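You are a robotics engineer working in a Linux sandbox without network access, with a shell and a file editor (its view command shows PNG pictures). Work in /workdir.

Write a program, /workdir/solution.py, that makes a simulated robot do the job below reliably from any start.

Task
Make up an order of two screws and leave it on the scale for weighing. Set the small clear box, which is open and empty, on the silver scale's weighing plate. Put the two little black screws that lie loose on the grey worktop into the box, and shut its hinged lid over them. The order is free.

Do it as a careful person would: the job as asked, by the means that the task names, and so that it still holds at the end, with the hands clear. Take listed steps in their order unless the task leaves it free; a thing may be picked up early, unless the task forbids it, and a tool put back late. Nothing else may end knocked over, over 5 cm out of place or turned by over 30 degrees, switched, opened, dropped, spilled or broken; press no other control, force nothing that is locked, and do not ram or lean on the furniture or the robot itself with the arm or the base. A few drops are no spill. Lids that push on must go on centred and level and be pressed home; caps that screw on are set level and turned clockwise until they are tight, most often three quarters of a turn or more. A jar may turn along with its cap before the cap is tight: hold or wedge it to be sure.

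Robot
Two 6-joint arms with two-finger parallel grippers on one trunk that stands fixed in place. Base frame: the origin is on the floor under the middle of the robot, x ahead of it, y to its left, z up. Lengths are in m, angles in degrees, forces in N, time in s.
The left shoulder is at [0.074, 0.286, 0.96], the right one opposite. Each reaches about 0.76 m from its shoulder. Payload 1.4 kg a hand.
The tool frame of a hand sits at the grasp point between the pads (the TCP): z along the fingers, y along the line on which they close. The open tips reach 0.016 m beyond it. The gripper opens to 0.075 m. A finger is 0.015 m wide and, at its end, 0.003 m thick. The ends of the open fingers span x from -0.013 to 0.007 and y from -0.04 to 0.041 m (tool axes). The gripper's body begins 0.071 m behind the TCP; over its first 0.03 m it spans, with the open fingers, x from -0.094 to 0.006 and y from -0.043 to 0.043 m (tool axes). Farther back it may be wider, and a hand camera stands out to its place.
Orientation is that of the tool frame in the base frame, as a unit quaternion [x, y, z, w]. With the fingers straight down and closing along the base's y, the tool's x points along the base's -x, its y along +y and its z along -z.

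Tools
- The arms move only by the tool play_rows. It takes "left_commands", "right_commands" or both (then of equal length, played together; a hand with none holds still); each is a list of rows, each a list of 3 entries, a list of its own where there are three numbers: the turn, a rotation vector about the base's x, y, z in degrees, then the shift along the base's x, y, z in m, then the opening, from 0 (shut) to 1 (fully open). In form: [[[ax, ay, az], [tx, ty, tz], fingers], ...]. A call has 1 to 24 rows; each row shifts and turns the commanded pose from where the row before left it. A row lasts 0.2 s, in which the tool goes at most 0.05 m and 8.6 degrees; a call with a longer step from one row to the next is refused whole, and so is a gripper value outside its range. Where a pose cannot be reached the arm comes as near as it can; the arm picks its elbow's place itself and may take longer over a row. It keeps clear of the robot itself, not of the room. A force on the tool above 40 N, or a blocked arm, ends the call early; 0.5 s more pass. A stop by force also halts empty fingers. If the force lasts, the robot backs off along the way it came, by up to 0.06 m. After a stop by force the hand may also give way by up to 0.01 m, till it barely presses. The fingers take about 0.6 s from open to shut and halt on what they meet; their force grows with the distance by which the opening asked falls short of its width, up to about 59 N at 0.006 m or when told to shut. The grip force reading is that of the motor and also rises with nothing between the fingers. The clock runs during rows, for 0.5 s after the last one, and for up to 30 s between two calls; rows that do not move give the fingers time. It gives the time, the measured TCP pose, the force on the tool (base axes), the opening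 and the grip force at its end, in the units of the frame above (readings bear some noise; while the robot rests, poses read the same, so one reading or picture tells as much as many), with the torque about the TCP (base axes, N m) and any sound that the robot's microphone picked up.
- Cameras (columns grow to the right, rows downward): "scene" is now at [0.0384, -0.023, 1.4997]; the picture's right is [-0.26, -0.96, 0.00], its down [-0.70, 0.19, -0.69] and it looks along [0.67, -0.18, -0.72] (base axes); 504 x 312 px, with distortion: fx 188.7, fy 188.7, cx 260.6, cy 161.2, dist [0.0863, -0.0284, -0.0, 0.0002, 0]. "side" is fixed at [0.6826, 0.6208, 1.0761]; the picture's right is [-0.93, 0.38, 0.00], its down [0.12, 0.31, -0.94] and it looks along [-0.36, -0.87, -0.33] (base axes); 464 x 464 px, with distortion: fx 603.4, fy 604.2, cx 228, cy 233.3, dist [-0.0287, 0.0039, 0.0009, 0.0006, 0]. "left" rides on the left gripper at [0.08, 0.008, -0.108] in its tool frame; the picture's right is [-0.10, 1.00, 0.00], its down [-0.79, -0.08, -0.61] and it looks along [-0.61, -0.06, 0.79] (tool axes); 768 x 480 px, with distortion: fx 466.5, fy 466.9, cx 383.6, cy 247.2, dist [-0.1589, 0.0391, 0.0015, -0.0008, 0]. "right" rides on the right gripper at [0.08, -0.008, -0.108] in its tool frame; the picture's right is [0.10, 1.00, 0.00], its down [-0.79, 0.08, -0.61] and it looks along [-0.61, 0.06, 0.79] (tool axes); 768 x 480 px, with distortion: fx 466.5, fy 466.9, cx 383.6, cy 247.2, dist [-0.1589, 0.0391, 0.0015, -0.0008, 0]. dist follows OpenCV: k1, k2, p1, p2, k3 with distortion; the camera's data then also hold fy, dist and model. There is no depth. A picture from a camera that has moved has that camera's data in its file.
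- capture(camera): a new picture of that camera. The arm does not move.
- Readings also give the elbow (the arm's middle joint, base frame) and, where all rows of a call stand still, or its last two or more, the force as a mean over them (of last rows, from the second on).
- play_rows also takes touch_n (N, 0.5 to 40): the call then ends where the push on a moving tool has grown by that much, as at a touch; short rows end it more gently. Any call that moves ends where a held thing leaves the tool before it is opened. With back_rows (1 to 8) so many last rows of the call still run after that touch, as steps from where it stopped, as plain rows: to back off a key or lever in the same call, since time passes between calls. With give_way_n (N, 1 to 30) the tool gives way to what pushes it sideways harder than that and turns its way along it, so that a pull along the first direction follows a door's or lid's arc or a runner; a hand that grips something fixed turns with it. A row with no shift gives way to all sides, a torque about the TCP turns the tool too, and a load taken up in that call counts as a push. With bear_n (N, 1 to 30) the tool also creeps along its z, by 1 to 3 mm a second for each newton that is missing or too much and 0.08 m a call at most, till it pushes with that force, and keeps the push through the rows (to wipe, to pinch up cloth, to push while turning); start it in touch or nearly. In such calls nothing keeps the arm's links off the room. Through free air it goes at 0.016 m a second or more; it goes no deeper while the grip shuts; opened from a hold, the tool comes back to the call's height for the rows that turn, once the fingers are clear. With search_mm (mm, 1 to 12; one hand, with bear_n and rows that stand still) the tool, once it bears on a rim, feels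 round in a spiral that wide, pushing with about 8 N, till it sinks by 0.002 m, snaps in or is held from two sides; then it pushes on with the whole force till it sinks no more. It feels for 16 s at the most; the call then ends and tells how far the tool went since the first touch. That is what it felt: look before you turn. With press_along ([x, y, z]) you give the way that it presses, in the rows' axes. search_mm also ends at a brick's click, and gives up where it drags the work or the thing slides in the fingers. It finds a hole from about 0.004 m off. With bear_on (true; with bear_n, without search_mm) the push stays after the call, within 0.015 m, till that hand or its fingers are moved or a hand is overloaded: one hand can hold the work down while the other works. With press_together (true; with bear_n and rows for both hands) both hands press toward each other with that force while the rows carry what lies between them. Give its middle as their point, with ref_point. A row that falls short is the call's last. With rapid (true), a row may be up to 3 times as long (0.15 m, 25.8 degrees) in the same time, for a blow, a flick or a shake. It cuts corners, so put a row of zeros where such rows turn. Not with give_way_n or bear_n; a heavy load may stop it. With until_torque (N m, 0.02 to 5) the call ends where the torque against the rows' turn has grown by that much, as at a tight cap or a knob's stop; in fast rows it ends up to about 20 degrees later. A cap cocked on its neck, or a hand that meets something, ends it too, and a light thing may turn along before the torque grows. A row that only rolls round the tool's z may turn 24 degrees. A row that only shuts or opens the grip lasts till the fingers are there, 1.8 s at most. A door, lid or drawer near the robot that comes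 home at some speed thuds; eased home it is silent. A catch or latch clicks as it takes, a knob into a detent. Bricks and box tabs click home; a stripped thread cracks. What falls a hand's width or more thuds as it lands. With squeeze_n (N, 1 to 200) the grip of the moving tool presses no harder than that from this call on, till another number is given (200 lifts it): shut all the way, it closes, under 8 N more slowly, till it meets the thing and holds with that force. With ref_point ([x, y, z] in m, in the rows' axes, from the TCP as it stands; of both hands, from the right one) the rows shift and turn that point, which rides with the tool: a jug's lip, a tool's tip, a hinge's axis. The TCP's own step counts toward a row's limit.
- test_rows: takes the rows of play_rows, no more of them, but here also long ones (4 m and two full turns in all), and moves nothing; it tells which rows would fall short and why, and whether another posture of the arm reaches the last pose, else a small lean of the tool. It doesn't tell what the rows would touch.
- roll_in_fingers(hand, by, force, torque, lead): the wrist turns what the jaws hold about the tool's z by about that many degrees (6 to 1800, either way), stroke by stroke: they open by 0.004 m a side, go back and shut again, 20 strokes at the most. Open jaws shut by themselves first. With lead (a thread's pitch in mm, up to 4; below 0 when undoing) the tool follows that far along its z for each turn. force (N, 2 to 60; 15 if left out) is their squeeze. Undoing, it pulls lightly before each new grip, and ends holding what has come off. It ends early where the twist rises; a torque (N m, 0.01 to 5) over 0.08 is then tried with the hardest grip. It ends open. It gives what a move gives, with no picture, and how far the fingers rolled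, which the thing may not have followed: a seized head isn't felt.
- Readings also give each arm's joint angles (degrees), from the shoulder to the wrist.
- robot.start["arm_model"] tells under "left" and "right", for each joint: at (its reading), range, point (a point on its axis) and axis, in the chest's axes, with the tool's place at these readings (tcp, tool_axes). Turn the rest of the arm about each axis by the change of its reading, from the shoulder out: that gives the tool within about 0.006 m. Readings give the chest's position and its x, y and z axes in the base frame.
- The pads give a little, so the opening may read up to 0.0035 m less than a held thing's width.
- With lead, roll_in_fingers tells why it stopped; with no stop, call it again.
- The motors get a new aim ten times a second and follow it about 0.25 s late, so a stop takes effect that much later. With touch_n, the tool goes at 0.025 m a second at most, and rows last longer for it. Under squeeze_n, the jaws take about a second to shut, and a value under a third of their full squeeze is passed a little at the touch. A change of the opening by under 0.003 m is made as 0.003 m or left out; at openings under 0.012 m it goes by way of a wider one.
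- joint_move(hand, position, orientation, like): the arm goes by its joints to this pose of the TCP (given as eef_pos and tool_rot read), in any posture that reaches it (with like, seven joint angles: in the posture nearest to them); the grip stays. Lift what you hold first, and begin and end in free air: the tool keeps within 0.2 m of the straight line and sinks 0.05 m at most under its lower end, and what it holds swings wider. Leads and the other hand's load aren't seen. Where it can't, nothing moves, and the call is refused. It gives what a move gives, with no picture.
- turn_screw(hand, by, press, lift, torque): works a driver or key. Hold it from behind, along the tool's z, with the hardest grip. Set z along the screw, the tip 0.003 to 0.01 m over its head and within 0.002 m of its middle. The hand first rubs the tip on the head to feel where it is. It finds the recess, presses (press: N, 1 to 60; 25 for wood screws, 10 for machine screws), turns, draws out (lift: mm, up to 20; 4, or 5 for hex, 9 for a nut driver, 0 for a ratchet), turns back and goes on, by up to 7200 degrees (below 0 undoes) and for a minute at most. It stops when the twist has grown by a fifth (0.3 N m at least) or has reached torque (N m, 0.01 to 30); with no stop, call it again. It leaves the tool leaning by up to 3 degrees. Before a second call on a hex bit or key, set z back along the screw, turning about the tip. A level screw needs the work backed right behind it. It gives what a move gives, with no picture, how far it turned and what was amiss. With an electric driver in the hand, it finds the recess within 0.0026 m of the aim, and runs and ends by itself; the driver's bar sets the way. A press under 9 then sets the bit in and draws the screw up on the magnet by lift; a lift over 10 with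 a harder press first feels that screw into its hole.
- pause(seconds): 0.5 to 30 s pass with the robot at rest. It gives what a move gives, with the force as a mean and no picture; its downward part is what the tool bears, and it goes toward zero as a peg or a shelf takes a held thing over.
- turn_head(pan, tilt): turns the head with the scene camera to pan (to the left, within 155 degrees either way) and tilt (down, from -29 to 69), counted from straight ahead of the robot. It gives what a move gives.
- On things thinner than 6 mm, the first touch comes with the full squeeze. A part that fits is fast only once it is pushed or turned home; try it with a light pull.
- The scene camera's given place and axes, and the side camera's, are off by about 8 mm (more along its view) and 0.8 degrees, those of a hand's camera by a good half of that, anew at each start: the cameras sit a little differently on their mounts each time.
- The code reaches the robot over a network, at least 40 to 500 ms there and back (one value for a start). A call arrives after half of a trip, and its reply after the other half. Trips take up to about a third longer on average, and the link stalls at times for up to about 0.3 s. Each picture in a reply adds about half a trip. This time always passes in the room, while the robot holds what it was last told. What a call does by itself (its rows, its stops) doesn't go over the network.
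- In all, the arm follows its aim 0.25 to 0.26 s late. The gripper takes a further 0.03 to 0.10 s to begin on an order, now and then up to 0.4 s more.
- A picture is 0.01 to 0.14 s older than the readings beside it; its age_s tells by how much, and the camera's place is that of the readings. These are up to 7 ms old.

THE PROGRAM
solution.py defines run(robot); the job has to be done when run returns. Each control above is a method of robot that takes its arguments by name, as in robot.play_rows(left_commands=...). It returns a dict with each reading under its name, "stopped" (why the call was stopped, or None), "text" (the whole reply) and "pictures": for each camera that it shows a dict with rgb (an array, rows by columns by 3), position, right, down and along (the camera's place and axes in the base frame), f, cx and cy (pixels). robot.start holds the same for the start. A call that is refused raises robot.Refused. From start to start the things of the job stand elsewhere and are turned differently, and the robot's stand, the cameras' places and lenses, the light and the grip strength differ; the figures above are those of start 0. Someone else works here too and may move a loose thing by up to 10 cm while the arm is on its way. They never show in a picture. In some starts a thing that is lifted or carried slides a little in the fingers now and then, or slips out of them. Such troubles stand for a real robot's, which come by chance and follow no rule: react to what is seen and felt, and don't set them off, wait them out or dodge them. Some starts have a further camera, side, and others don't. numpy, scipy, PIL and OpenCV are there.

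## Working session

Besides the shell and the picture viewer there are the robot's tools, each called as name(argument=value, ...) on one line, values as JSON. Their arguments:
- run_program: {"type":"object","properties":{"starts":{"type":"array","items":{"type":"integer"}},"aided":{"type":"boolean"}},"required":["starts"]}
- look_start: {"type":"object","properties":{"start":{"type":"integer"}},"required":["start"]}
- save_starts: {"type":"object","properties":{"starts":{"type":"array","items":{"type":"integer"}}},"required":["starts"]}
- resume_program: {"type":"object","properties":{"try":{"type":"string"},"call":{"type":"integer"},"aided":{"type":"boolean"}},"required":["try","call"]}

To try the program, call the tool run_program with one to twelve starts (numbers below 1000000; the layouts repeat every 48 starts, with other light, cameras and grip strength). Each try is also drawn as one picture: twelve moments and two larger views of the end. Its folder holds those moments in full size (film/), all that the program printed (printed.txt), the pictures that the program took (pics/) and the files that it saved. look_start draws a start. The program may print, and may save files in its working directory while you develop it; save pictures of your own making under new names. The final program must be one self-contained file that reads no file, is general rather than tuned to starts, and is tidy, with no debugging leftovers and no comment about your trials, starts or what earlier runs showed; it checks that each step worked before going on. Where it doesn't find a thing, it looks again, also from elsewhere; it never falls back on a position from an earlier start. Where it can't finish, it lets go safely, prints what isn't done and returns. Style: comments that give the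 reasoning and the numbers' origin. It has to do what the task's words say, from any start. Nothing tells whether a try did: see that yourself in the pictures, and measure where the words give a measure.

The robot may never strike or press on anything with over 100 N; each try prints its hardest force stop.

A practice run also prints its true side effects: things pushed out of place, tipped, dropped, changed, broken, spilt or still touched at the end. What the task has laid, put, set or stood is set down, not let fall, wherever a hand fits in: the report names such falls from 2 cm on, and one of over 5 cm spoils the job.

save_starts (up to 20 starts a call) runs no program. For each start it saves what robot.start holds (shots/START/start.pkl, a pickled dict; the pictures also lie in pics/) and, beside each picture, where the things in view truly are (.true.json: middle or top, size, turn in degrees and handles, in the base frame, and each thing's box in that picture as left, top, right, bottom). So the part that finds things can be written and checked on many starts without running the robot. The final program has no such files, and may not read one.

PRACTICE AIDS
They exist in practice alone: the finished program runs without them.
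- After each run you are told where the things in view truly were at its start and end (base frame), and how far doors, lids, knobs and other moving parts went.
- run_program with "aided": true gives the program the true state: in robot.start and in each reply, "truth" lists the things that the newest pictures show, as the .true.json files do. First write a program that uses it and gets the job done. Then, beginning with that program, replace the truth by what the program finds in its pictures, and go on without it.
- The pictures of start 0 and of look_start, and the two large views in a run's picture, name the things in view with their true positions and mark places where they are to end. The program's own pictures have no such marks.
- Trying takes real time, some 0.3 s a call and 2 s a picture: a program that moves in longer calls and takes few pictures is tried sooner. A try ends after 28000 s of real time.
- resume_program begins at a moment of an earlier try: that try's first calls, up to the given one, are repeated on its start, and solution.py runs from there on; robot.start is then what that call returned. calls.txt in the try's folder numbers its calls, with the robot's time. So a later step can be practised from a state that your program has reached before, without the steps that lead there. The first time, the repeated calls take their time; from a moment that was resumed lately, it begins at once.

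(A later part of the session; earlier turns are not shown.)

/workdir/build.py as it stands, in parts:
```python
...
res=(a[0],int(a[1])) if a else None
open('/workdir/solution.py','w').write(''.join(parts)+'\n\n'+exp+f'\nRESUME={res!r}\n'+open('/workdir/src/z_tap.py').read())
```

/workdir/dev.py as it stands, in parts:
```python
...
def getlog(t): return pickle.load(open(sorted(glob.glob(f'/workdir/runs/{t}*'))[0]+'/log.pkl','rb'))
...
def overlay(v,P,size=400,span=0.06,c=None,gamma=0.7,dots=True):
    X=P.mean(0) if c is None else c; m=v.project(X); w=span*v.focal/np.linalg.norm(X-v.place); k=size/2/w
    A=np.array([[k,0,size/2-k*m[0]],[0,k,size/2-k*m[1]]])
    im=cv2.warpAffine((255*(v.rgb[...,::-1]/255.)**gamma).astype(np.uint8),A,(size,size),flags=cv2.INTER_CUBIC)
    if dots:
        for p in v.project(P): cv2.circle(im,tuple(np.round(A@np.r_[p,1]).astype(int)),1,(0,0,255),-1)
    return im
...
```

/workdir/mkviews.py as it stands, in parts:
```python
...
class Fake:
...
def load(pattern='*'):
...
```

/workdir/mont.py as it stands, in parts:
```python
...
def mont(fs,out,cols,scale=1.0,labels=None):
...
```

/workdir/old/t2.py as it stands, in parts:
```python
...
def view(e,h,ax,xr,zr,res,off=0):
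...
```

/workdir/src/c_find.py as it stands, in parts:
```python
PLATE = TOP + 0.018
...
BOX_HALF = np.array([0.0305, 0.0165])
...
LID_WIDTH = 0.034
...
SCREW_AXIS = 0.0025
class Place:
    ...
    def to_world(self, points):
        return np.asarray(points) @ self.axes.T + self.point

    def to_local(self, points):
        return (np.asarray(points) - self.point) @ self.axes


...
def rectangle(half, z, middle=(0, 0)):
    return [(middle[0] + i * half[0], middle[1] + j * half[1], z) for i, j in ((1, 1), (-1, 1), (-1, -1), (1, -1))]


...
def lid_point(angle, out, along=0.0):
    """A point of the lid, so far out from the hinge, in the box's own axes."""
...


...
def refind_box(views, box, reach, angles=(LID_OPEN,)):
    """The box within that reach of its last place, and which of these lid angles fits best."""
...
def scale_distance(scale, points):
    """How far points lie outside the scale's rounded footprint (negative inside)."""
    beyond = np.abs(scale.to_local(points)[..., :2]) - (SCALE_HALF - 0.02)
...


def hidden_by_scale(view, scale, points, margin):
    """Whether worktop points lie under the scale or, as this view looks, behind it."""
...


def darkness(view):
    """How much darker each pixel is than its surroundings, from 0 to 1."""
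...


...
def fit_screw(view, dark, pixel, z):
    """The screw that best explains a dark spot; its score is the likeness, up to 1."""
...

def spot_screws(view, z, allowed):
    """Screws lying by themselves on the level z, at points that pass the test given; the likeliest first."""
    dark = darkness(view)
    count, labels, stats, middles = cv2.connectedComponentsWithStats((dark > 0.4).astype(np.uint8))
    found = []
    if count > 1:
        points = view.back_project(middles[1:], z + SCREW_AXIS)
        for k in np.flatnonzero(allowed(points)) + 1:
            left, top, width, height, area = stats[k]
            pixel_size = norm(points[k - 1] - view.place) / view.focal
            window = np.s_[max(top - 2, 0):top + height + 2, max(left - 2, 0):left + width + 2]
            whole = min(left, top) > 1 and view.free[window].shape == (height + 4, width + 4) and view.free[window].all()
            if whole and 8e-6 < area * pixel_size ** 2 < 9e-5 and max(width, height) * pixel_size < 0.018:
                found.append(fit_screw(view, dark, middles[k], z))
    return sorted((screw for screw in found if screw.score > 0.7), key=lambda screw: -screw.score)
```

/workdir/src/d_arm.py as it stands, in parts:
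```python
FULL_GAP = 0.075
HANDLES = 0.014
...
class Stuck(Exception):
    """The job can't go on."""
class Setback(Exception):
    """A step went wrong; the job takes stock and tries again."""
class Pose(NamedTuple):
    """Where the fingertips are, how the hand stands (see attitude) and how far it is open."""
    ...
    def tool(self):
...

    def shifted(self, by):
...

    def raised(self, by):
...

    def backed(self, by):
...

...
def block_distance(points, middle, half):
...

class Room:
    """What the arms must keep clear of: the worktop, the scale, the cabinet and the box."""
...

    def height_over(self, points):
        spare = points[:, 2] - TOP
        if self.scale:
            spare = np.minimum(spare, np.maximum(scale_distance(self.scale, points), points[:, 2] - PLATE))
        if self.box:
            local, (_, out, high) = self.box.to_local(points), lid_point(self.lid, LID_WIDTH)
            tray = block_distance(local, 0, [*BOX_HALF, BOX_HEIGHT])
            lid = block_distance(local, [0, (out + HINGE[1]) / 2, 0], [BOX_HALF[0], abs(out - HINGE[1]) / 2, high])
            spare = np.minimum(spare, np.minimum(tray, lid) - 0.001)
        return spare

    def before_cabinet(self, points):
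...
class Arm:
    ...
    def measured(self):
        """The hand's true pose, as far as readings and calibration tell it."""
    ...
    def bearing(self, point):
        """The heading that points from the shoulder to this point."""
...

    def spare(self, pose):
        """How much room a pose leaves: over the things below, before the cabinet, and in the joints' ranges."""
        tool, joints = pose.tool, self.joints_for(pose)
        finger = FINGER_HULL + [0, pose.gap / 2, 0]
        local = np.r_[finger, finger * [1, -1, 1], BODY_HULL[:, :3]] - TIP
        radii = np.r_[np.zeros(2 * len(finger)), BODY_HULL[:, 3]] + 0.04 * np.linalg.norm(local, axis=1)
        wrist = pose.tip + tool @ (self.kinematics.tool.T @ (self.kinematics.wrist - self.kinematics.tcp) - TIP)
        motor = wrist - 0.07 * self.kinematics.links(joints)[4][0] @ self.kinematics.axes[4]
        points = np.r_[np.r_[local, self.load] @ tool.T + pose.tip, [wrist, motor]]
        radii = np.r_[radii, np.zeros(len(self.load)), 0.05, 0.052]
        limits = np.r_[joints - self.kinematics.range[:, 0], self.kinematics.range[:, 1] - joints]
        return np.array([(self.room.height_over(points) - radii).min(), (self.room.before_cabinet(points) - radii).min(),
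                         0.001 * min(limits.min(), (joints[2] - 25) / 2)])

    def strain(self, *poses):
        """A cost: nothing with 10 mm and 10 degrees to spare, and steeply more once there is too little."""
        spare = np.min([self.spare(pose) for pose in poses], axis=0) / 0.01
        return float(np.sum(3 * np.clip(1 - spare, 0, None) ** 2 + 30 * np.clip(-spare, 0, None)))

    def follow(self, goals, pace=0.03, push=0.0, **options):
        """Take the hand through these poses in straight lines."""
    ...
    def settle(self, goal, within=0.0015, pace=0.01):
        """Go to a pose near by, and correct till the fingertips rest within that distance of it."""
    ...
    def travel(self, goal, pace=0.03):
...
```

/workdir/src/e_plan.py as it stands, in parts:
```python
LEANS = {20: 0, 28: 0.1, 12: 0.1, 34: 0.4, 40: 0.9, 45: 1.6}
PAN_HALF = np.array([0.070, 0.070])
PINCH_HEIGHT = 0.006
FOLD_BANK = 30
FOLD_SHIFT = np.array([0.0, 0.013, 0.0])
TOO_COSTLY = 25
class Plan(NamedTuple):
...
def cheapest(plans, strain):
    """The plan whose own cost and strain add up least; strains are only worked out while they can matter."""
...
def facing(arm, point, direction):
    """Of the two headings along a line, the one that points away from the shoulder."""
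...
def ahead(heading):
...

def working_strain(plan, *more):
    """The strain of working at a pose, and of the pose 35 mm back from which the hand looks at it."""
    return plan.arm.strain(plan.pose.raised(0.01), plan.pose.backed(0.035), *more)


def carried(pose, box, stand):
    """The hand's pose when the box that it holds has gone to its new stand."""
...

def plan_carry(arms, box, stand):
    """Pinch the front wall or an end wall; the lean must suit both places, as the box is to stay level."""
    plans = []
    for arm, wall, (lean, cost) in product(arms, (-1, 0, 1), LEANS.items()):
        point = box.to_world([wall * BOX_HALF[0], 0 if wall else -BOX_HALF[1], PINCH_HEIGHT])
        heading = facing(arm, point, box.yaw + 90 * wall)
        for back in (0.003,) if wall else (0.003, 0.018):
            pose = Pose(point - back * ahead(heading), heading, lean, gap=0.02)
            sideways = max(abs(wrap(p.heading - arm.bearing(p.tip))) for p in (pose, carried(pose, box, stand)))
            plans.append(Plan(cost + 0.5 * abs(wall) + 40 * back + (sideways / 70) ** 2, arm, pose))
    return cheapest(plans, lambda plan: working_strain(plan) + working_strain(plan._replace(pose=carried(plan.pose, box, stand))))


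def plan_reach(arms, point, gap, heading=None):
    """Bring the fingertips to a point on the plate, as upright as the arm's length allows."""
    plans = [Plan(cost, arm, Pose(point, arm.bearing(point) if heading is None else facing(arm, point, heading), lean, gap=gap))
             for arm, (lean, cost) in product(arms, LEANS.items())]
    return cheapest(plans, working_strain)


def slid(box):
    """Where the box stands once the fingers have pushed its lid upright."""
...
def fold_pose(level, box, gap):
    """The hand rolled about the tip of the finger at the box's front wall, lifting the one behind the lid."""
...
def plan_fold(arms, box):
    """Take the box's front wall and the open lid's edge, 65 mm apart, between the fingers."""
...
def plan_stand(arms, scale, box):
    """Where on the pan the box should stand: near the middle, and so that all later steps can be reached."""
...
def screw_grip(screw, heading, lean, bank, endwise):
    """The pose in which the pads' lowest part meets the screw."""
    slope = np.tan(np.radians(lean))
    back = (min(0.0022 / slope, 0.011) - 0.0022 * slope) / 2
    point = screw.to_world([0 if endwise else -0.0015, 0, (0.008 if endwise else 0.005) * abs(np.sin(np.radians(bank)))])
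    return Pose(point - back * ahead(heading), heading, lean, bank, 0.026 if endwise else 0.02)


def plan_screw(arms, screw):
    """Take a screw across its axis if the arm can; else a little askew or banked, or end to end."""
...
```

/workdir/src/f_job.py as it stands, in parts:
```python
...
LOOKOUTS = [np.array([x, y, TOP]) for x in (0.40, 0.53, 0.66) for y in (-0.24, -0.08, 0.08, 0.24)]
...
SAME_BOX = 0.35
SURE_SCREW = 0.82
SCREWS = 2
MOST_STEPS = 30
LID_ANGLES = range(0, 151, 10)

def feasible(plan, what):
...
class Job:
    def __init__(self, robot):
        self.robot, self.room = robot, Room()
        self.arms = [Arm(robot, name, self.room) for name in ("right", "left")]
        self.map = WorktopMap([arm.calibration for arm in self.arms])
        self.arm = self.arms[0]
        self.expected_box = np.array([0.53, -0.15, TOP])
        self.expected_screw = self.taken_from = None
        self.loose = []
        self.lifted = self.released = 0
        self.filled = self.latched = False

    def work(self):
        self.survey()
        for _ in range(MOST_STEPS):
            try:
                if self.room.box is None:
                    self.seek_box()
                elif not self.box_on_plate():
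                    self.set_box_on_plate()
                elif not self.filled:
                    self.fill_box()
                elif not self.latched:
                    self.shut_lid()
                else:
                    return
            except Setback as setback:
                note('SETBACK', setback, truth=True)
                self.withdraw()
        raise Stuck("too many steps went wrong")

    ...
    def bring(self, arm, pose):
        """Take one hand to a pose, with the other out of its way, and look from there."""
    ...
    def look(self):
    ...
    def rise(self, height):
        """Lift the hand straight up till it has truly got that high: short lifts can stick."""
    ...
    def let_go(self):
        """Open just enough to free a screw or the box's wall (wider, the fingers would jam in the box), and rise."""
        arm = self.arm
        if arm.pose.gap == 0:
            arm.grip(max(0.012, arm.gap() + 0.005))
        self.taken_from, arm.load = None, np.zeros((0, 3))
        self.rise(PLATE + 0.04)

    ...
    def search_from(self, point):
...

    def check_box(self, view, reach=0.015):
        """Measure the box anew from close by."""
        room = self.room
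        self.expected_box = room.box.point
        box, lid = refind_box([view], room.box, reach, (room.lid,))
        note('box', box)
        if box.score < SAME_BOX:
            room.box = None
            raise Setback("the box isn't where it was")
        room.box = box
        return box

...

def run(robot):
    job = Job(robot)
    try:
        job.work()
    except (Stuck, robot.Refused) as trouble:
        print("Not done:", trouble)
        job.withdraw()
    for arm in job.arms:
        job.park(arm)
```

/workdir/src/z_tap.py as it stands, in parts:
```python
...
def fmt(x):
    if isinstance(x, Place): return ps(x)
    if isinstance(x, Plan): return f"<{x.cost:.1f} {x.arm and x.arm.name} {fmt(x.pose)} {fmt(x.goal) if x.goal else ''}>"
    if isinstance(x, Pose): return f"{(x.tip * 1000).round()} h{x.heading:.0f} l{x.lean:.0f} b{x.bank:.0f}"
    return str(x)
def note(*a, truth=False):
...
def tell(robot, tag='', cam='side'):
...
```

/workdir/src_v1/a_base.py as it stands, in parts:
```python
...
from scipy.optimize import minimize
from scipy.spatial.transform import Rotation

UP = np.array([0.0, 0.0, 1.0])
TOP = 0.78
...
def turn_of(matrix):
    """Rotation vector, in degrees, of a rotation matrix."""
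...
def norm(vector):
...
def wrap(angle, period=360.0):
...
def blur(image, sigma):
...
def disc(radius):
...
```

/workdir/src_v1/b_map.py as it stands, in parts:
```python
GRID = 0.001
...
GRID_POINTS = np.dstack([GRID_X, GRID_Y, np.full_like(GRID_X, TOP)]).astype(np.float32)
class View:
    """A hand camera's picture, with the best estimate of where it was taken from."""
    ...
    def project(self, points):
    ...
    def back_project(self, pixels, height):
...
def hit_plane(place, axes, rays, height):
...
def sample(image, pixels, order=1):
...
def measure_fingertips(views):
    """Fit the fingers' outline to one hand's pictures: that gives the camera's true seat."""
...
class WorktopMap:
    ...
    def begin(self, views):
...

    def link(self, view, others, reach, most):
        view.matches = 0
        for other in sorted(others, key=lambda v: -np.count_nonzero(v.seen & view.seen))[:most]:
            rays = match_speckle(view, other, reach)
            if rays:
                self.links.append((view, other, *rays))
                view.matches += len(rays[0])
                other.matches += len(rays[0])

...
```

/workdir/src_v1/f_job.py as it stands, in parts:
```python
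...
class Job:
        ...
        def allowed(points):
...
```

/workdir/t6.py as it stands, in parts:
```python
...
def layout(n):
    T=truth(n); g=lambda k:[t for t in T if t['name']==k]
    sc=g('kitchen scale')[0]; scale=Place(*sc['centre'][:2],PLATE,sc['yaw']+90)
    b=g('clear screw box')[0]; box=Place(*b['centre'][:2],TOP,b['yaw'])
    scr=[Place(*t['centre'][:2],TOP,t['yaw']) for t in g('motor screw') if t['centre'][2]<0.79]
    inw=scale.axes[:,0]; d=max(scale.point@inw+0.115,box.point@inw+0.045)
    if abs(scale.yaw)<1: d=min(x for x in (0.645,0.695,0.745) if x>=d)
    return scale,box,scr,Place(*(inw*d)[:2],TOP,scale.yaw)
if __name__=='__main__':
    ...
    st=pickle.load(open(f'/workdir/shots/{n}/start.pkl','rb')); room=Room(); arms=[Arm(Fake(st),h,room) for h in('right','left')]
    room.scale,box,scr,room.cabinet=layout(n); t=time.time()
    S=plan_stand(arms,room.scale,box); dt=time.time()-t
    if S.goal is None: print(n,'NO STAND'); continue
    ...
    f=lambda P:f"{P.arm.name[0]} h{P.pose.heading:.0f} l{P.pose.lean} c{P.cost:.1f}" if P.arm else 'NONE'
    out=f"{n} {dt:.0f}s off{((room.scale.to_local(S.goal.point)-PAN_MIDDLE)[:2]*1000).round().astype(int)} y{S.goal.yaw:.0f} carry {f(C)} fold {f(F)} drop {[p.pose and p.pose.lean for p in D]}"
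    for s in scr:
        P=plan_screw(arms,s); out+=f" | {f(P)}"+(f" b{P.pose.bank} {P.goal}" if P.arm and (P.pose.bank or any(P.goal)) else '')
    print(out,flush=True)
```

View /workdir/v/a.png

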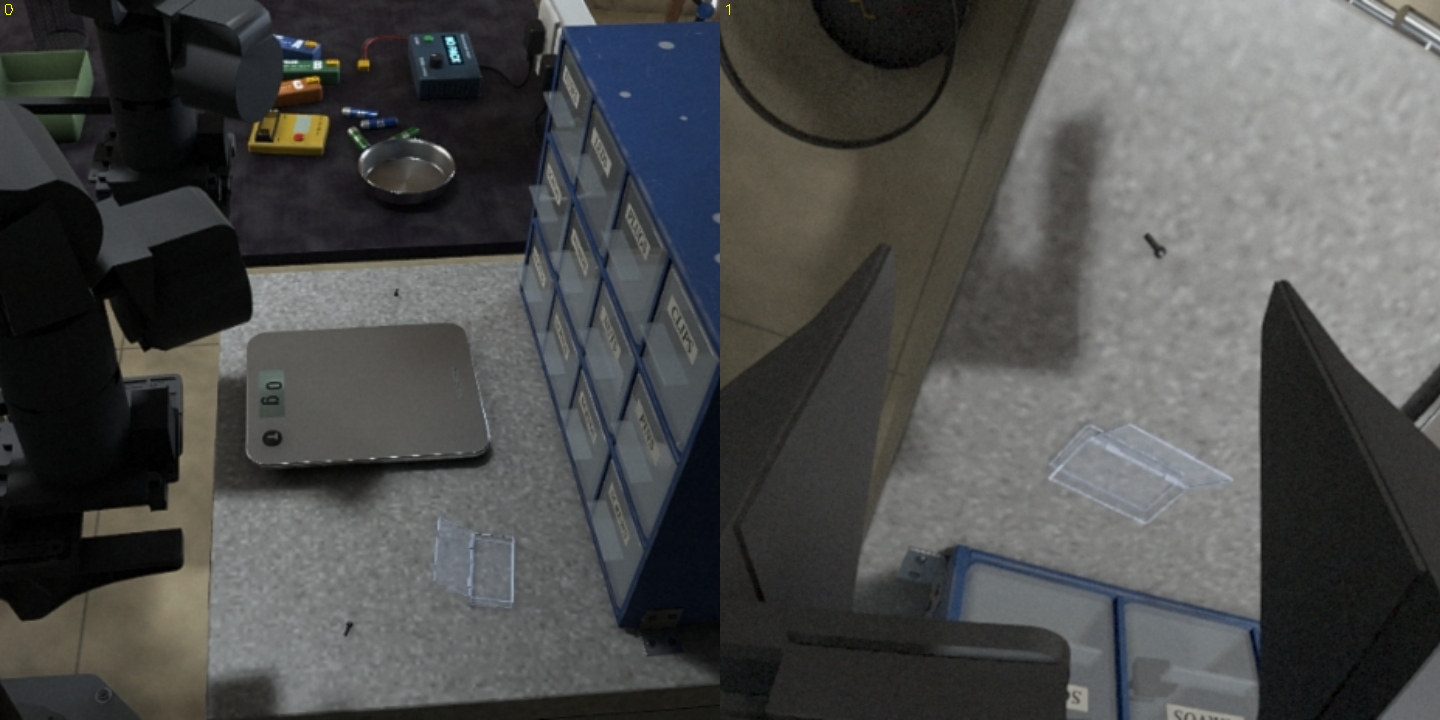

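```bash
cd /workdir && python3 - <<'EOF'
p='src/d_arm.py'; s=open(p).read()
s=s.replace("    def height_over(self, points):","    def height_over(self, points, mind_box):")
s=s.replace("        if self.box:\n","        if self.box and mind_box:\n")
s=s.replace("    def spare(self, pose):","    def spare(self, pose, mind_box=True):")
s=s.replace("(self.room.height_over(points) - radii).min(), (self.room.before_cabinet(points) - radii).min(),","(self.room.height_over(points, mind_box) - radii).min(),\n                         (self.room.before_cabinet(points) - radii).min(),")
s=s.replace("    def strain(self, *poses):","    def strain(self, *poses, mind_box=False):")
s=s.replace("[self.spare(pose) for pose in poses]","[self.spare(pose, mind_box) for pose in poses]")
open(p,'w').write(s)

p='src/e_plan.py'; s=open(p).read()
s=s.replace('''def working_strain(plan, *more):''','''def working_strain(plan, *more, mind_box=False):''')
s=s.replace("plan.pose.backed(0.035), *more)","plan.pose.backed(0.035), *more, mind_box=mind_box)")
a=s.index('def plan_carry'); b=s.index('def plan_reach')
s=s[:a]+'''def box_grips(arm, box):
    """The ways to hold the box: cost, where the fingertips go, heading, opening, and the width held."""
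    along, across = facing(arm, box.point, box.yaw), facing(arm, box.point, box.yaw + 90)
    for back in (0.003, 0.022):
        yield 40 * back, box.to_world([0, -BOX_HALF[1], PINCH_HEIGHT]) - back * ahead(along), along, 0.02, WALL
    for end in (-BOX_HALF[0], BOX_HALF[0]):
        yield 0.6, box.to_world([end, 0, PINCH_HEIGHT]) - 0.003 * ahead(across), across, 0.02, WALL
    for back in (0.003, 0.011, 0.018) if ahead(across) @ box.axes[:, 1] < 0 else (0.003,):
        yield 0.6 + 80 * back, box.to_world([0, 0, 0.003]) - back * ahead(across), across, FULL_GAP, LENGTH


def plan_carry(arms, box, stand):
    """A grip on the box; its lean must suit both places, as the box is to stay level."""
    plans = []
    for arm in arms:
        for (own_cost, tip, heading, gap, width), (lean, cost) in product(box_grips(arm, box), LEANS.items()):
            pose = Pose(tip, heading, lean, gap=gap)
            sideways = max(abs(wrap(p.heading - arm.bearing(p.tip))) for p in (pose, carried(pose, box, stand)))
            plans.append(Plan(own_cost + cost + (sideways / 70) ** 2, arm, pose, width))

    def strain(plan):
        return working_strain(plan) + working_strain(plan._replace(pose=carried(plan.pose, box, stand)))
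    return cheapest(plans, strain)


'''+s[b:]
s=s.replace("PINCH_HEIGHT = 0.006\n","PINCH_HEIGHT = 0.006\nWALL, LENGTH = 0.0018, 0.062\n")
s=s.replace('''    point = screw.to_world([0 if endwise else -0.0015, 0, (0.008 if endwise else 0.005) * abs(np.sin(np.radians(bank)))])
''','''    point = screw.to_world([0 if endwise else -0.003, 0, 0])
''')
s=s.replace("    return cheapest(plans, working_strain)\n","    return cheapest(plans, lambda plan: working_strain(plan, mind_box=True))\n",2)
s=s.replace('''             for arm, (lean, cost) in product(arms, LEANS.items())]
    return cheapest(plans, lambda plan: working_strain(plan, mind_box=True))''','''             for arm, (lean, cost) in product(arms, LEANS.items())]
    return cheapest(plans, working_strain)''')
open(p,'w').write(s)

p='t6.py'; s=open(p).read()
s=s.replace("    return scale,box,scr,","""    for t in T:
        if 'cabinet drawer' in t['name']: d=np.array(t['centre'])[:2]@inw[:2]-0.07
        if t['name']=='top drawer' and abs(scale.yaw)<1: d=t['centre'][0]+0.134
    d={18:0.545,45:0.595}.get(n,d)
    return scale,box,scr,""")
s=s.replace("t=time.time()\n","t=time.time(); room.box=box\n")
s=s.replace("carry {f(C)}","carry {f(C)} {'L' if C.goal>0.01 else ''}")
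s=s.replace("    for s in scr:","    room.box=S.goal\n    for s in scr:")
open(p,'w').write(s)
EOF
sed -n '/def plan_reach/,/def slid/p;/def screw_grip/,$p' src/e_plan.py; (python3 t6.py $(seq 0 23) > v/t6a.txt & python3 t6.py $(seq 24 47) > v/t6b.txt; wait); cat v/t6a.txt v/t6b.txt | grep -E "NO|c([3-9]|[1-9][0-9])\.|b-?[12]0| L " | cut -c1-200
```

```text
def plan_reach(arms, point, gap, heading=None):
    """Bring the fingertips to a point on the plate, as upright as the arm's length allows."""
    plans = [Plan(cost, arm, Pose(point, arm.bearing(point) if heading is None else facing(arm, point, heading), lean, gap=gap))
             for arm, (lean, cost) in product(arms, LEANS.items())]
    return cheapest(plans, working_strain)


def slid(box):
def screw_grip(screw, heading, lean, bank, endwise):
    """The pose in which the pads' lowest part meets the screw."""
    slope = np.tan(np.radians(lean))
    back = (min(0.0022 / slope, 0.011) - 0.0022 * slope) / 2
    point = screw.to_world([0 if endwise else -0.003, 0, 0])
    return Pose(point - back * ahead(heading), heading, lean, bank, 0.026 if endwise else 0.02)


def plan_screw(arms, screw):
    """Take a screw across its axis if the arm can; else a little askew or banked, or end to end."""
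    plans = []
    for arm, (lean, cost), askew, bank, endwise in product(arms, LEANS.items(), (0, -10, 10, -20, 20),
                                                           (0, -10, 10, -20, 20), (False, True)):
        heading = facing(arm, screw.point, screw.yaw + askew + 90 * endwise)
        cost += (askew / (9 if endwise else 13)) ** 2 + (bank / 13) ** 2 + 4 * endwise + norm(screw.point - arm.shoulder) * 3
        plans.append(Plan(cost, arm, screw_grip(screw, heading, lean, bank, endwise), (askew, endwise)))
    return cheapest(plans, lambda plan: working_strain(plan, mind_box=True))
7 16s off[0 0] y150 carry r h-1 l34 c1.1  fold l h-30 l34 c0.6 drop [34, 28] | r h-76 l20 c1.3 | l h76 l34 c5.5 b-20 (0, False)
18 19s off[  0 -14] y30 carry l h-49 l45 c4.5 L fold r h30 l45 c1.8 drop [45, 34] | l h51 l20 c1.4 | l h-70 l28 c2.8 b10 (0, False)
31 16s off[-14   0] y-135 carry r h-2 l40 c1.2  fold r h45 l40 c1.1 drop [40, 28] | r h71 l45 c4.8 b-10 (-10, False) | l h79 l20 c2.4 b-10 (0, False)
34 8s off[0 0] y30 carry r h35 l34 c0.6  fold r h30 l34 c0.6 drop [34, 28] | r h15 l20 c1.2 | l h-86 l28 c3.4 b10 (10, False)
35 1s off[0 0] y-165 carry r h-13 l20 c0.2  fold r h15 l28 c0.3 drop [20, 28] | r h94 l12 c2.7 b-10 (0, False) | l h56 l20 c1.5
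41 16s off[-14   0] y-135 carry r h18 l40 c1.0  fold r h45 l40 c1.1 drop [40, 28] | r h75 l20 c1.2 | l h-10 l45 c3.4
42 28s off[0 0] y15 carry r h32 l45 c3.7  fold r h15 l28 c0.4 drop [28, 20] | r h0 l20 c1.4 | l h-91 l20 c1.1
45 18s off[-28  14] y150 carry r h-58 l45 c5.3 L fold l h-30 l45 c1.8 drop [40, 45] | r h6 l20 c1.2 | l h45 l40 c6.6 b-20 (-10, False)
```

```bash
cd /workdir && python3 - <<'EOF'
p='src/a_base.py'; s=open(p).read()
s=s.replace("from scipy.spatial.transform","from scipy.spatial import ConvexHull\nfrom scipy.spatial.transform")
open(p,'w').write(s)
p='src/b_map.py'; s=open(p).read()
s=s.replace('''    def link(self, view''','''    def beyond_worktop(self, points):
        """How far points lie outside the patch on which the speckle has been matched."""
        matched = np.concatenate([hit_plane(view.place, view.axes, rays, TOP) for view, _, rays, _ in self.links])
        sides = ConvexHull(matched[:, :2]).equations
        return (points[:, :2] @ sides[:, :2].T + sides[:, 2]).max(1)

    def link(self, view''')
open(p,'w').write(s)
EOF
cat > t13.py <<'EOF'
exec(open('/workdir/mkviews.py').read())
for d in sorted(glob.glob('/workdir/runs/01[489]*'))[int(sys.argv[1])::2]:
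    t=os.path.basename(d); L=getlog(t); j=Job(Fake(L[0][2])); arms={a.name:a for a in j.arms}; shots=[]; gap={}
    for k,(n,kw,r) in enumerate(L):
        for h in arms:
            if h+'_finger_gap' in r: gap[h]=r[h+'_finger_gap']
        if n=='capture' and len(shots)<6: h=kw['camera']; shots.append((r['pictures'][h],arms[h].calibration,gap[h]))
    for part in (shots[:3],shots[3:6]): measure_fingertips([View(*s) for s in part])
    V=[View(*s) for s in shots]; j.map.begin(V)
    E=list(load(t))[:6]; scr={tuple(s.point.round(3)) for e in E for s in e['scr'] if s.point[2]<0.785}
    m=np.concatenate([hit_plane(v.place,v.axes,r,TOP) for v,_,r,_ in j.map.links]); loc=E[0]['cab'].to_local(m)
    print(t,'x',loc[:,0].min().round(3),loc[:,0].max().round(3),'w',np.ptp(loc[:,1]).round(3),(j.map.beyond_worktop(np.array(list(scr)))*1000).round())
EOF
python3 t13.py 0 & python3 t13.py 1; wait
```

```text
014_start18 x -0.333 0.121 w 0.495 [-41. -43.]
014_start7 x -0.32 -0.009 w 0.517 [-30. -23.]
018_start3 x -0.323 -0.014 w 0.504 [-66. -40.]
018_start8 x -0.328 0.029 w 0.501 [-72. -80.]
019_start3 x -0.323 -0.013 w 0.505 [-67. -41.]
019_start43 x -0.324 0.092 w 0.616 [-165.  -25.]
019_start7 x -0.32 -0.022 w 0.505 [-32. -21.]
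014_start12 x -0.325 0.042 w 0.494 [ 82. -13.]
014_start45 x -0.341 0.072 w 0.497 [-14. -17.]
018_start0 x -0.321 0.086 w 0.609 [-65.  31.]
018_start42 x -0.313 0.122 w 0.616 [ -3. -12.]
019_start18 x -0.342 0.172 w 0.494 [-45. -44.]
019_start31 x -0.321 -0.014 w 0.491 [-46.  -3.]
019_start45 x -0.333 0.081 w 0.497 [-21. -15.]
```

```bash
cd /workdir && python3 - <<'EOF'
p='src/a_base.py'; s=open(p).read()
s=s.replace("from scipy.spatial import ConvexHull\n","")
open(p,'w').write(s)
p='src/b_map.py'; s=open(p).read()
a=s.index('    def beyond_worktop'); b=s.index('    def link(self')
s=s[:a]+s[b:]
open(p,'w').write(s)
EOF
cat > t14.py <<'EOF'
exec(open('/workdir/mkviews.py').read())
rows=[];ims=[];miss=[]
for e in load(sys.argv[1] if sys.argv[1:] else '*'):
    v=e['view']; room=Room(); room.cabinet=e['cab']
    sp=cv2.blur(v.worktop.astype(np.float32),(50,50)); cell=lambda p:(p[:,:2]-GRID_POINTS[0,0,:2])/GRID
    ok=lambda p:(sample(sp,cell(p))>0.1)&(room.before_cabinet(p)>-HANDLES)&~hidden_by_scale(v,e['scale'],p,0.002)
    S=spot_screws(v,TOP,ok)
    g=cv2.remap(v.grey,v.project(GRID_POINTS),None,1); ref=np.percentile(g[v.worktop],75) if v.worktop.any() else 0
    for s in S:
        true=any(norm((s.point-q.point)[:2])<0.008 for q in e['scr'])
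        j,i=cell(s.point[None])[0].astype(int); w=np.s_[max(i-15,0):i+15,max(j-15,0):j+15]
        rows.append((true,s.score,sample(sp,cell(s.point[None]))[0],np.percentile(g[w],80)-ref,norm(s.point-v.place)))
        if not true and s.score>0.78: ims.append((overlay(v,s.point[None],size=160,span=0.03,dots=False),f'{s.score:.2f} {rows[-1][2]:.1f} {rows[-1][3]:.1f}'))
    for q in e['scr']:
        px=v.project(q.point)
        if q.point[2]<0.785 and 10<px[0]<758 and 10<px[1]<470 and v.free[int(px[1])-8:int(px[1])+8,int(px[0])-8:int(px[0])+8].all() and norm(q.point-v.place)<0.36 and not any(norm((s.point-q.point)[:2])<0.008 and s.score>0.82 for s in S):
            sc=max([s.score for s in S if norm((s.point-q.point)[:2])<0.008]+[0]); miss.append((overlay(v,q.point[None],size=160,span=0.02,dots=False),f'M{sc:.2f} {sample(sp,cell(q.point[None]))[0]:.1f}'))
R=np.array(rows,float)
for t in (1,0): print(t,(R[:,0]==t).sum()); print(np.percentile(R[R[:,0]==t,1:],[0,5,50,95,100],axis=0).T)
ims=(ims[:24]+miss)[:54]; mont([i for i,_ in ims],'/workdir/v/a.png',9,1,[l for _,l in ims])
EOF
python3 t14.py
```

```text
1 144
[[ 0.76  0.81  0.94  0.97  0.97]
 [ 0.23  0.35  0.69  0.84  0.88]
 [-1.23 -0.91 -0.03  0.29  0.89]
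 [ 0.14  0.14  0.32  0.5   0.66]]
0 73
[[ 0.7   0.7   0.75  0.83  0.86]
 [ 0.09  0.21  0.41  0.77  0.92]
 [-1.38 -1.19 -0.41  0.15  0.65]
 [ 0.18  0.2   0.31  0.44  0.56]]
```

View /workdir/v/a.png

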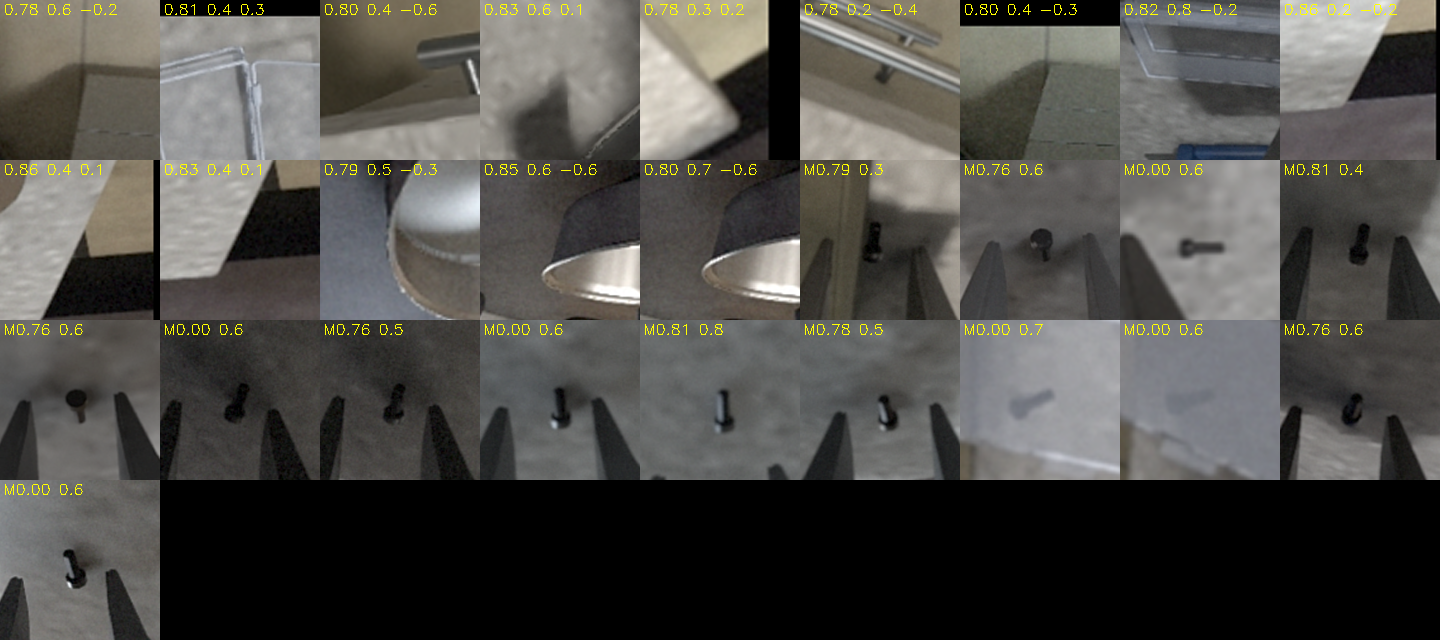

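```bash
cd /workdir && python3 - <<'EOF'
p='src/c_find.py'; s=open(p).read()
a=s.index('def spot_screws')
s=s[:a]+'''def spot_screws(view, z, allowed):
    """Screws lying by themselves on the level z, at points that pass the test given; the likeliest first."""
    dark = darkness(view)
    count, labels, stats, middles = cv2.connectedComponentsWithStats((dark > 0.4).astype(np.uint8))
    points = view.back_project(middles, z + SCREW_AXIS)
    found = []
    for k in np.flatnonzero(allowed(points[1:])) + 1 if count > 1 else ():
        left, top, width, height, area = stats[k]
        pixel_size = norm(points[k] - view.place) / view.focal
        if not (8e-6 < area * pixel_size ** 2 < 9e-5 and max(width, height) * pixel_size < 0.018):
            continue
        spot = (labels == k).astype(np.uint8)
        inner = cv2.dilate(spot, disc(2)) > 0
        ring = (cv2.dilate(spot, disc(6)) > 0) & ~inner
        # The corner of a shadow is no darker than the rest of it; a screw is darker than all around it.
        contrast = np.percentile(view.grey[ring], 15) - np.percentile(view.grey[spot > 0], 25)
        if contrast > 0.2 and view.free[inner].all():
            found.append(fit_screw(view, dark, middles[k], z))
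    return sorted((screw for screw in found if screw.score > 0.7), key=lambda screw: -screw.score)
'''
open(p,'w').write(s)
EOF
python3 t14.py; cat > t15.py <<'EOF'
exec(open('/workdir/mkviews.py').read())
ims=[];tot=0
for e in load(sys.argv[1] if sys.argv[1:] else '*'):
    v,b=e['view'],e['box']
    if b is None or b.point[2]!=PLATE or (e['lid'] or 0)<140 or norm(v.place-b.point)>0.3: continue
    px=v.project(b.point)
    if not(40<px[0]<728 and 40<px[1]<440): continue
    inb=[q for q in e['scr'] if abs(q.point[2]-0.8018)<0.002]
    if len(inb)<1 or any(q.point[2]>0.81 for q in e['scr']): continue
    b=refind_box([v],b,0.006)[0]
    S=spot_screws(v,PLATE+0.003,lambda p:(np.abs(b.to_local(p)[:,:2])<BOX_HALF).all(1))
    ims.append((overlay(v,b.point[None],size=200,span=0.04,dots=False),f"{e['t'][9:]}#{e['k']} {len(inb)}:"+' '.join(f'{s.score*100:.0f}' for s in S)))
print(len(ims)); ims=ims[:35]
mont([i for i,_ in ims],'/workdir/v/a.png',7,1,[l for _,l in ims])
EOF
python3 t15.py
```

```text
1 151
[[ 0.76  0.8   0.94  0.97  0.97]
 [ 0.23  0.3   0.69  0.84  0.88]
 [-1.23 -0.9  -0.03  0.29  0.89]
 [ 0.14  0.14  0.32  0.51  0.66]]
0 59
[[ 0.7   0.7   0.75  0.81  0.83]
 [ 0.09  0.12  0.34  0.75  0.92]
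 [-2.14 -1.4  -0.71  0.14  0.65]
 [ 0.11  0.17  0.3   0.48  0.56]]
27
```

View /workdir/v/a.png

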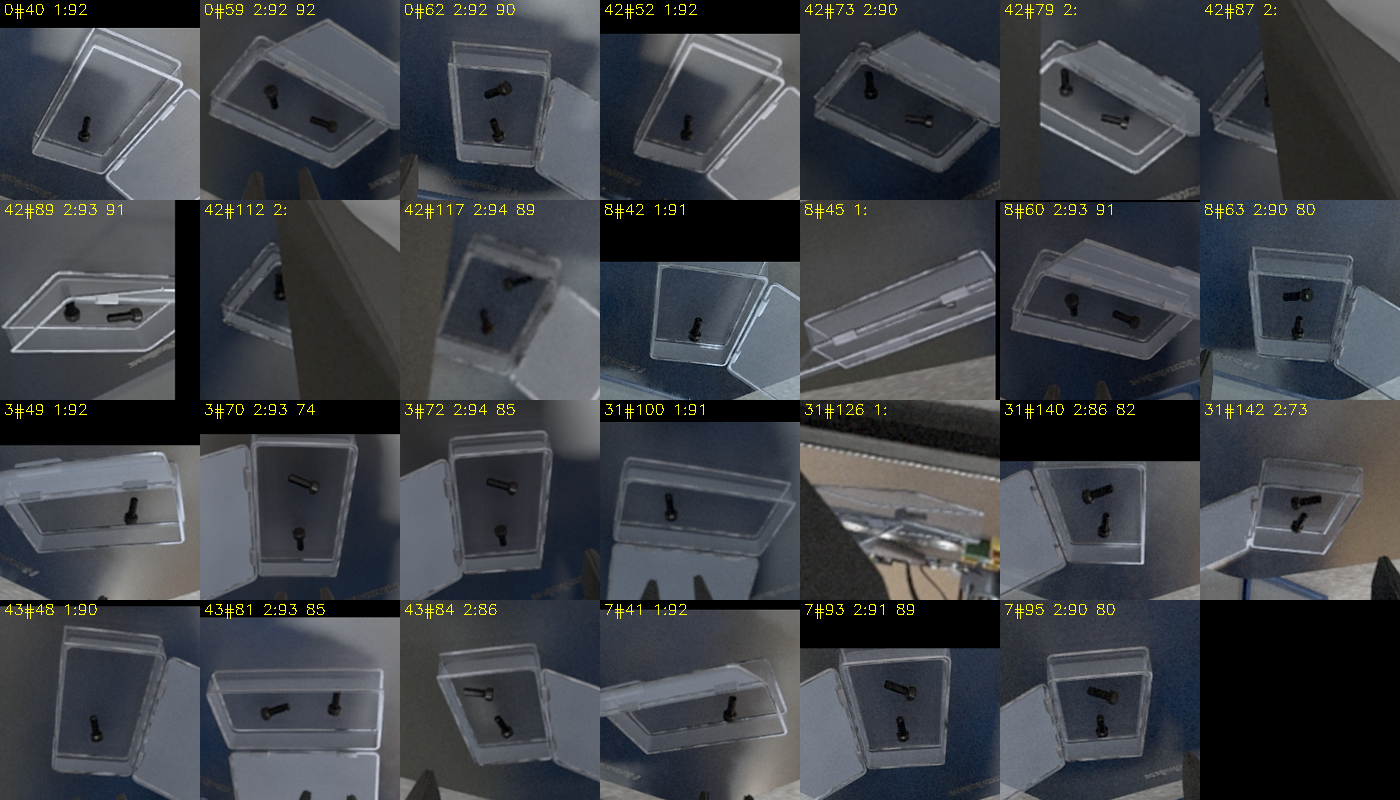

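```bash
cd /workdir && python3 - <<'EOF'
p='src/f_job.py'; s=open(p).read()
s=s.replace("SURE_SCREW = 0.82","SURE_SCREW = 0.87")
s=s.replace('''        self.expected_screw = self.taken_from = None
        self.loose = []
        self.lifted = self.released = 0
        self.filled = self.latched = False
''','''        self.expected_screw = LOOKOUTS[4]
        self.taken_from = None
        self.loose, self.inside = [], []
        self.lifted = self.released = self.folds = 0
        self.filled = self.shut = False
''')
s=s.replace("elif not self.latched:","elif not self.shut:")
s=s.replace('''        if arm.pose.gap == 0:
            arm.grip(max(0.012, arm.gap() + 0.005))
''','''        if arm.pose.gap == 0:
            arm.grip(min(arm.gap() + 0.008, FULL_GAP) if arm.gap() > 0.004 else 0.012, squeeze_n=200)
''')
a=s.index('    def check_box'); b=s.index('def run(robot)')
s=s[:a]+'''    def check_box(self, view, reach=0.015, lids=None):
        """Measure the box anew from close by, and note the screws that show in it."""
        room = self.room
        self.expected_box = room.box.point
        box, lid = refind_box([view], room.box, reach, lids or (room.lid,))
        note('box', box, lid)
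        if box.score < SAME_BOX:
            room.box = None
            raise Setback("the box isn't where it was")
        room.box, room.lid = box, lid
        self.count_screws(view)
        return box

    def count_screws(self, view):
        """Walls and glare may hide a screw but never add one, so the largest count stands."""
        box = self.room.box
        if self.lifted:
            seen = spot_screws(view, box.point[2] + FLOOR, lambda points: (np.abs(box.to_local(points)[:, :2]) < BOX_HALF).all(1))
            note('inside', *seen)
            if len(seen) >= len(self.inside):
                self.inside = [box.to_local(screw.point) for screw in seen[:self.lifted]]

    def spot_loose_screws(self, view, near=None):
        """Note the sure screws on the worktop and the scale; give the one near a known place, even if it is faint."""
        room = self.room
        speckled = cv2.blur(view.worktop.astype(np.float32), (50, 50))

        def beside_box(points):
            return room.box is None or block_distance(room.box.to_local(points)[:, :2], 0, BOX_HALF) > 0.001

        def on_worktop(points):
            cells = (points[:, :2] - GRID_POINTS[0, 0, :2]) / GRID
            return ((sample(speckled, cells) > 0.2) & (room.before_cabinet(points) > -HANDLES) & beside_box(points)
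                    & ~hidden_by_scale(view, room.scale, points, 0.0))

        def on_scale(points):
            panel = block_distance(room.scale.to_local(points)[:, :2], [-0.086, -0.017], [0.0125, 0.048])
            return (scale_distance(room.scale, points) < -0.002) & (panel > 0.002) & beside_box(points)

        seen = spot_screws(view, TOP, on_worktop) + (spot_screws(view, PLATE, on_scale) if self.lifted else [])
        for screw in seen:
            same = [s for s in self.loose if norm(s.point - screw.point) < 0.015]
            if screw.score >= max([SURE_SCREW] + [s.score for s in same]):
                self.loose = [s for s in self.loose if s not in same] + [screw]
        return next((screw for screw in seen if near and norm(screw.point - near.point) < 0.025), None)

    # The box

    def set_box_on_plate(self):
        room = self.room
        stand = feasible(plan_stand(self.arms, room.scale, room.box), "carry the box").goal
        plan = plan_carry(self.arms, room.box, stand)
        arm = plan.arm
        note('stand', stand, 'carry', plan)
        box = self.check_box(self.bring(arm, plan.pose.backed(0.035)))
        _, _, grip, width = feasible(plan_carry([arm], box, stand), "the box")
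        arm.settle(grip.backed(0.015), 0.002)
        arm.settle(grip, 0.002)
        note(arm, 'down', grip)
        arm.grip(0.0, squeeze_n=200 if width == WALL else 15)
        note(arm, 'shut', grip)
        if not max(0.0008, width - 0.006) < arm.gap() < width + 0.0025:
            raise Setback("the box isn't gripped as meant")
        self.taken_from = grip = grip._replace(tip=np.r_[grip.tip[:2], arm.measured().tip[2]], gap=0.0)
        corners = np.r_[rectangle(BOX_HALF, 0), [lid_point(room.lid, LID_WIDTH, s * BOX_HALF[0]) for s in (-1, 1)]]
        room.box, arm.load = None, (box.to_world(corners) - grip.tip) @ grip.tool
        down = carried(grip, box, stand)
        try:
            arm.follow([grip.raised(PLATE + 0.012 - box.point[2])], 0.015)
            arm.travel(down.raised(0.015), 0.025)
            note(arm, 'over pan', down)
            arm.follow([down.raised(-0.004)], 0.006, push=True)
            note(arm, 'down', down)
        finally:
            self.expected_box = np.r_[arm.measured().tip[:2], TOP]
        room.box = stand
        self.let_go()
        self.check_box(self.step_back(), 0.02)

    def step_back(self):
        """Look at what lies under the lifted fingertips; the camera sees it best from a little farther back."""
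        pose = self.arm.pose
        return self.bring(self.arm, pose.shifted(-0.0008 * pose.lean * ahead(pose.heading)))

    # The screws

    def fill_box(self):
        if len(self.inside) < SCREWS and (self.released >= SCREWS or not self.loose):
            self.seek_screws()
        if len(self.inside) < SCREWS and self.loose:
            self.pick_screw(min(self.loose, key=lambda s: norm(s.point - self.arm.shoulder) - 5 * s.score))
            self.drop_screw()
        elif max(len(self.inside), self.released) >= SCREWS:
            self.filled = True
        else:
            raise Stuck("a screw wasn't found")

    def seek_screws(self):
        """Look into the box along its length, then over the whole worktop, till a missing screw shows."""
        if self.lifted >= SCREWS:
            plan = feasible(plan_fold(self.arms, self.room.box), "the box")
            self.check_box(self.bring(plan.arm, plan.pose.backed(0.045)))
        views = self.search_from(self.expected_screw)
        while len(self.inside) < SCREWS and not self.loose and (view := next(views, None)):
            self.spot_loose_screws(view)
            self.count_screws(view)

    def pick_screw(self, screw):
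        plan = feasible(plan_screw(self.arms, screw), "a screw")
        note('screw', screw, plan)
        arm, self.expected_screw = plan.arm, screw.point
        seen = self.spot_loose_screws(self.bring(arm, plan.pose.backed(0.035)), screw)
        note('seen', seen)
        self.loose = [s for s in self.loose if all(norm(s.point - t.point) > 0.015 for t in (screw, seen) if t)]
        if seen is None:
            raise Setback("the screw isn't where it was")
        self.loose.append(seen)
        _, _, grip, endwise = again = plan_screw([arm], seen)
        if again.cost > plan.cost + 2 or norm(turn_of(grip.tool @ plan.pose.tool.T)) > 25:
            raise Setback("the screw lies otherwise than it seemed")
        arm.settle(grip.raised(0.009))
        arm.follow([grip.raised(-0.002)], 0.004, push=True)
        note(arm, 'down', grip)
        arm.follow([grip._replace(gap=grip.gap - 0.011).raised(-0.004)] * 2, push=True)
        note(arm, 'half', grip)
        tell(self.robot, cam=arm.name)
        arm.grip(0.0)
        note(arm, 'shut', grip)
        if not (0.007 < arm.gap() < 0.013 if endwise else 0.0015 < arm.gap() < 0.0065):
            raise Setback("the screw isn't gripped as meant")
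        self.loose.remove(seen)
        self.lifted += 1
        self.taken_from = grip._replace(gap=0.0)

    def drop_screw(self):
        arm, room = self.arm, self.room
        along = max((0.012, -0.012), key=lambda x: min([abs(x - other[0]) for other in self.inside] + [1])) if self.inside else (0.012, -0.012)[self.released % 2]
        try:
            arm.follow([self.taken_from.raised(0.022)], 0.01)
            drop = feasible(plan_reach([arm], room.box.to_world([along, 0, 0.006]), 0.0), "the box").pose
            arm.travel(drop.raised(0.032).shifted(-0.015 * ahead(drop.heading)), 0.025)
            box = self.check_box(self.look())
            drop = drop._replace(tip=box.to_world([along, 0, 0.006]) - 0.003 * ahead(drop.heading))
            arm.settle(drop.raised(0.014))
            arm.follow([drop], 0.005)
            note(arm, 'in', drop)
        finally:
            self.expected_screw = np.r_[arm.measured().tip[:2], TOP]
        if arm.gap() < 0.0015:
            raise Setback("the screw has left the fingers")
        self.released += 1
        self.let_go()
        self.check_box(self.step_back())

    # The lid

    def shut_lid(self):
        room = self.room
        plan = feasible(plan_fold(self.arms, room.box), "the lid")
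        arm = plan.arm
        note('fold', plan)
        box = self.check_box(self.bring(arm, plan.pose.backed(0.045)), lids=LID_ANGLES if self.folds else None)
        level = feasible(plan_fold([arm], box), "the lid").pose
        self.folds += 1
        arm.settle(level.raised(0.03), 0.002)
        arm.follow([level], 0.008, push=True)
        note(arm, 'down', level)
        arm.grip(0.06, squeeze_n=2)
        if room.lid > 110:
            arm.grip(0.04)
            note(arm, 'upright', level)
            room.box = box = slid(box)
            arm.grip(0.06)
        clicked = False
        for gap in (0.062, 0.052, 0.044, 0.036, 0.028, 0.022, 0.017):
            arm.follow([fold_pose(level, box, gap)], 0.005, push=True)
            note(arm, f'fold {gap}', arm.pose)
            if clicked := "click" in arm.reply.get("heard", ""):
                break
        arm.follow([fold_pose(level, box, gap + 0.012).shifted(0.003 * (UP - box.axes[:, 1]))], 0.005, squeeze_n=200)
        self.rise(PLATE + 0.05)
        self.check_box(self.bring(arm, level.backed(0.045)), lids=LID_ANGLES)
        self.shut = room.lid <= 10 and (clicked or self.folds > 1)


'''+s[b:]
s=s.replace("SCREWS = 2\n","SCREWS = 2\nFLOOR = 0.003\n")
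open(p,'w').write(s)
p='src/e_plan.py'; s=open(p).read()
s=s.replace("(askew, endwise)))","endwise))")
open(p,'w').write(s)
p='t6.py'; s=open(p).read()
s=s.replace("any(P.goal)","P.goal")
open(p,'w').write(s)
p='src/z_tap.py'; s=open(p).read()
s=s.replace("fmt(x.goal) if x.goal else ''","fmt(x.goal) if x.goal is not None else ''")
open(p,'w').write(s)
p='mkviews.py'; s=open(p).read()
open(p,'w').write(s)
EOF
cat > n.sh <<'EOF'
#!/bin/bash
# n.sh TRY PATTERN : short notes
for d in /workdir/runs/$1*; do echo "== $(basename $d)"; grep -E "$2" $d/notes.txt | sed 's/ F \[[^]]*\]//; s/  */ /g' | cut -c1-${3:-140}; done
EOF
chmod +x n.sh; python3 build.py
```

```text
(no output)
```

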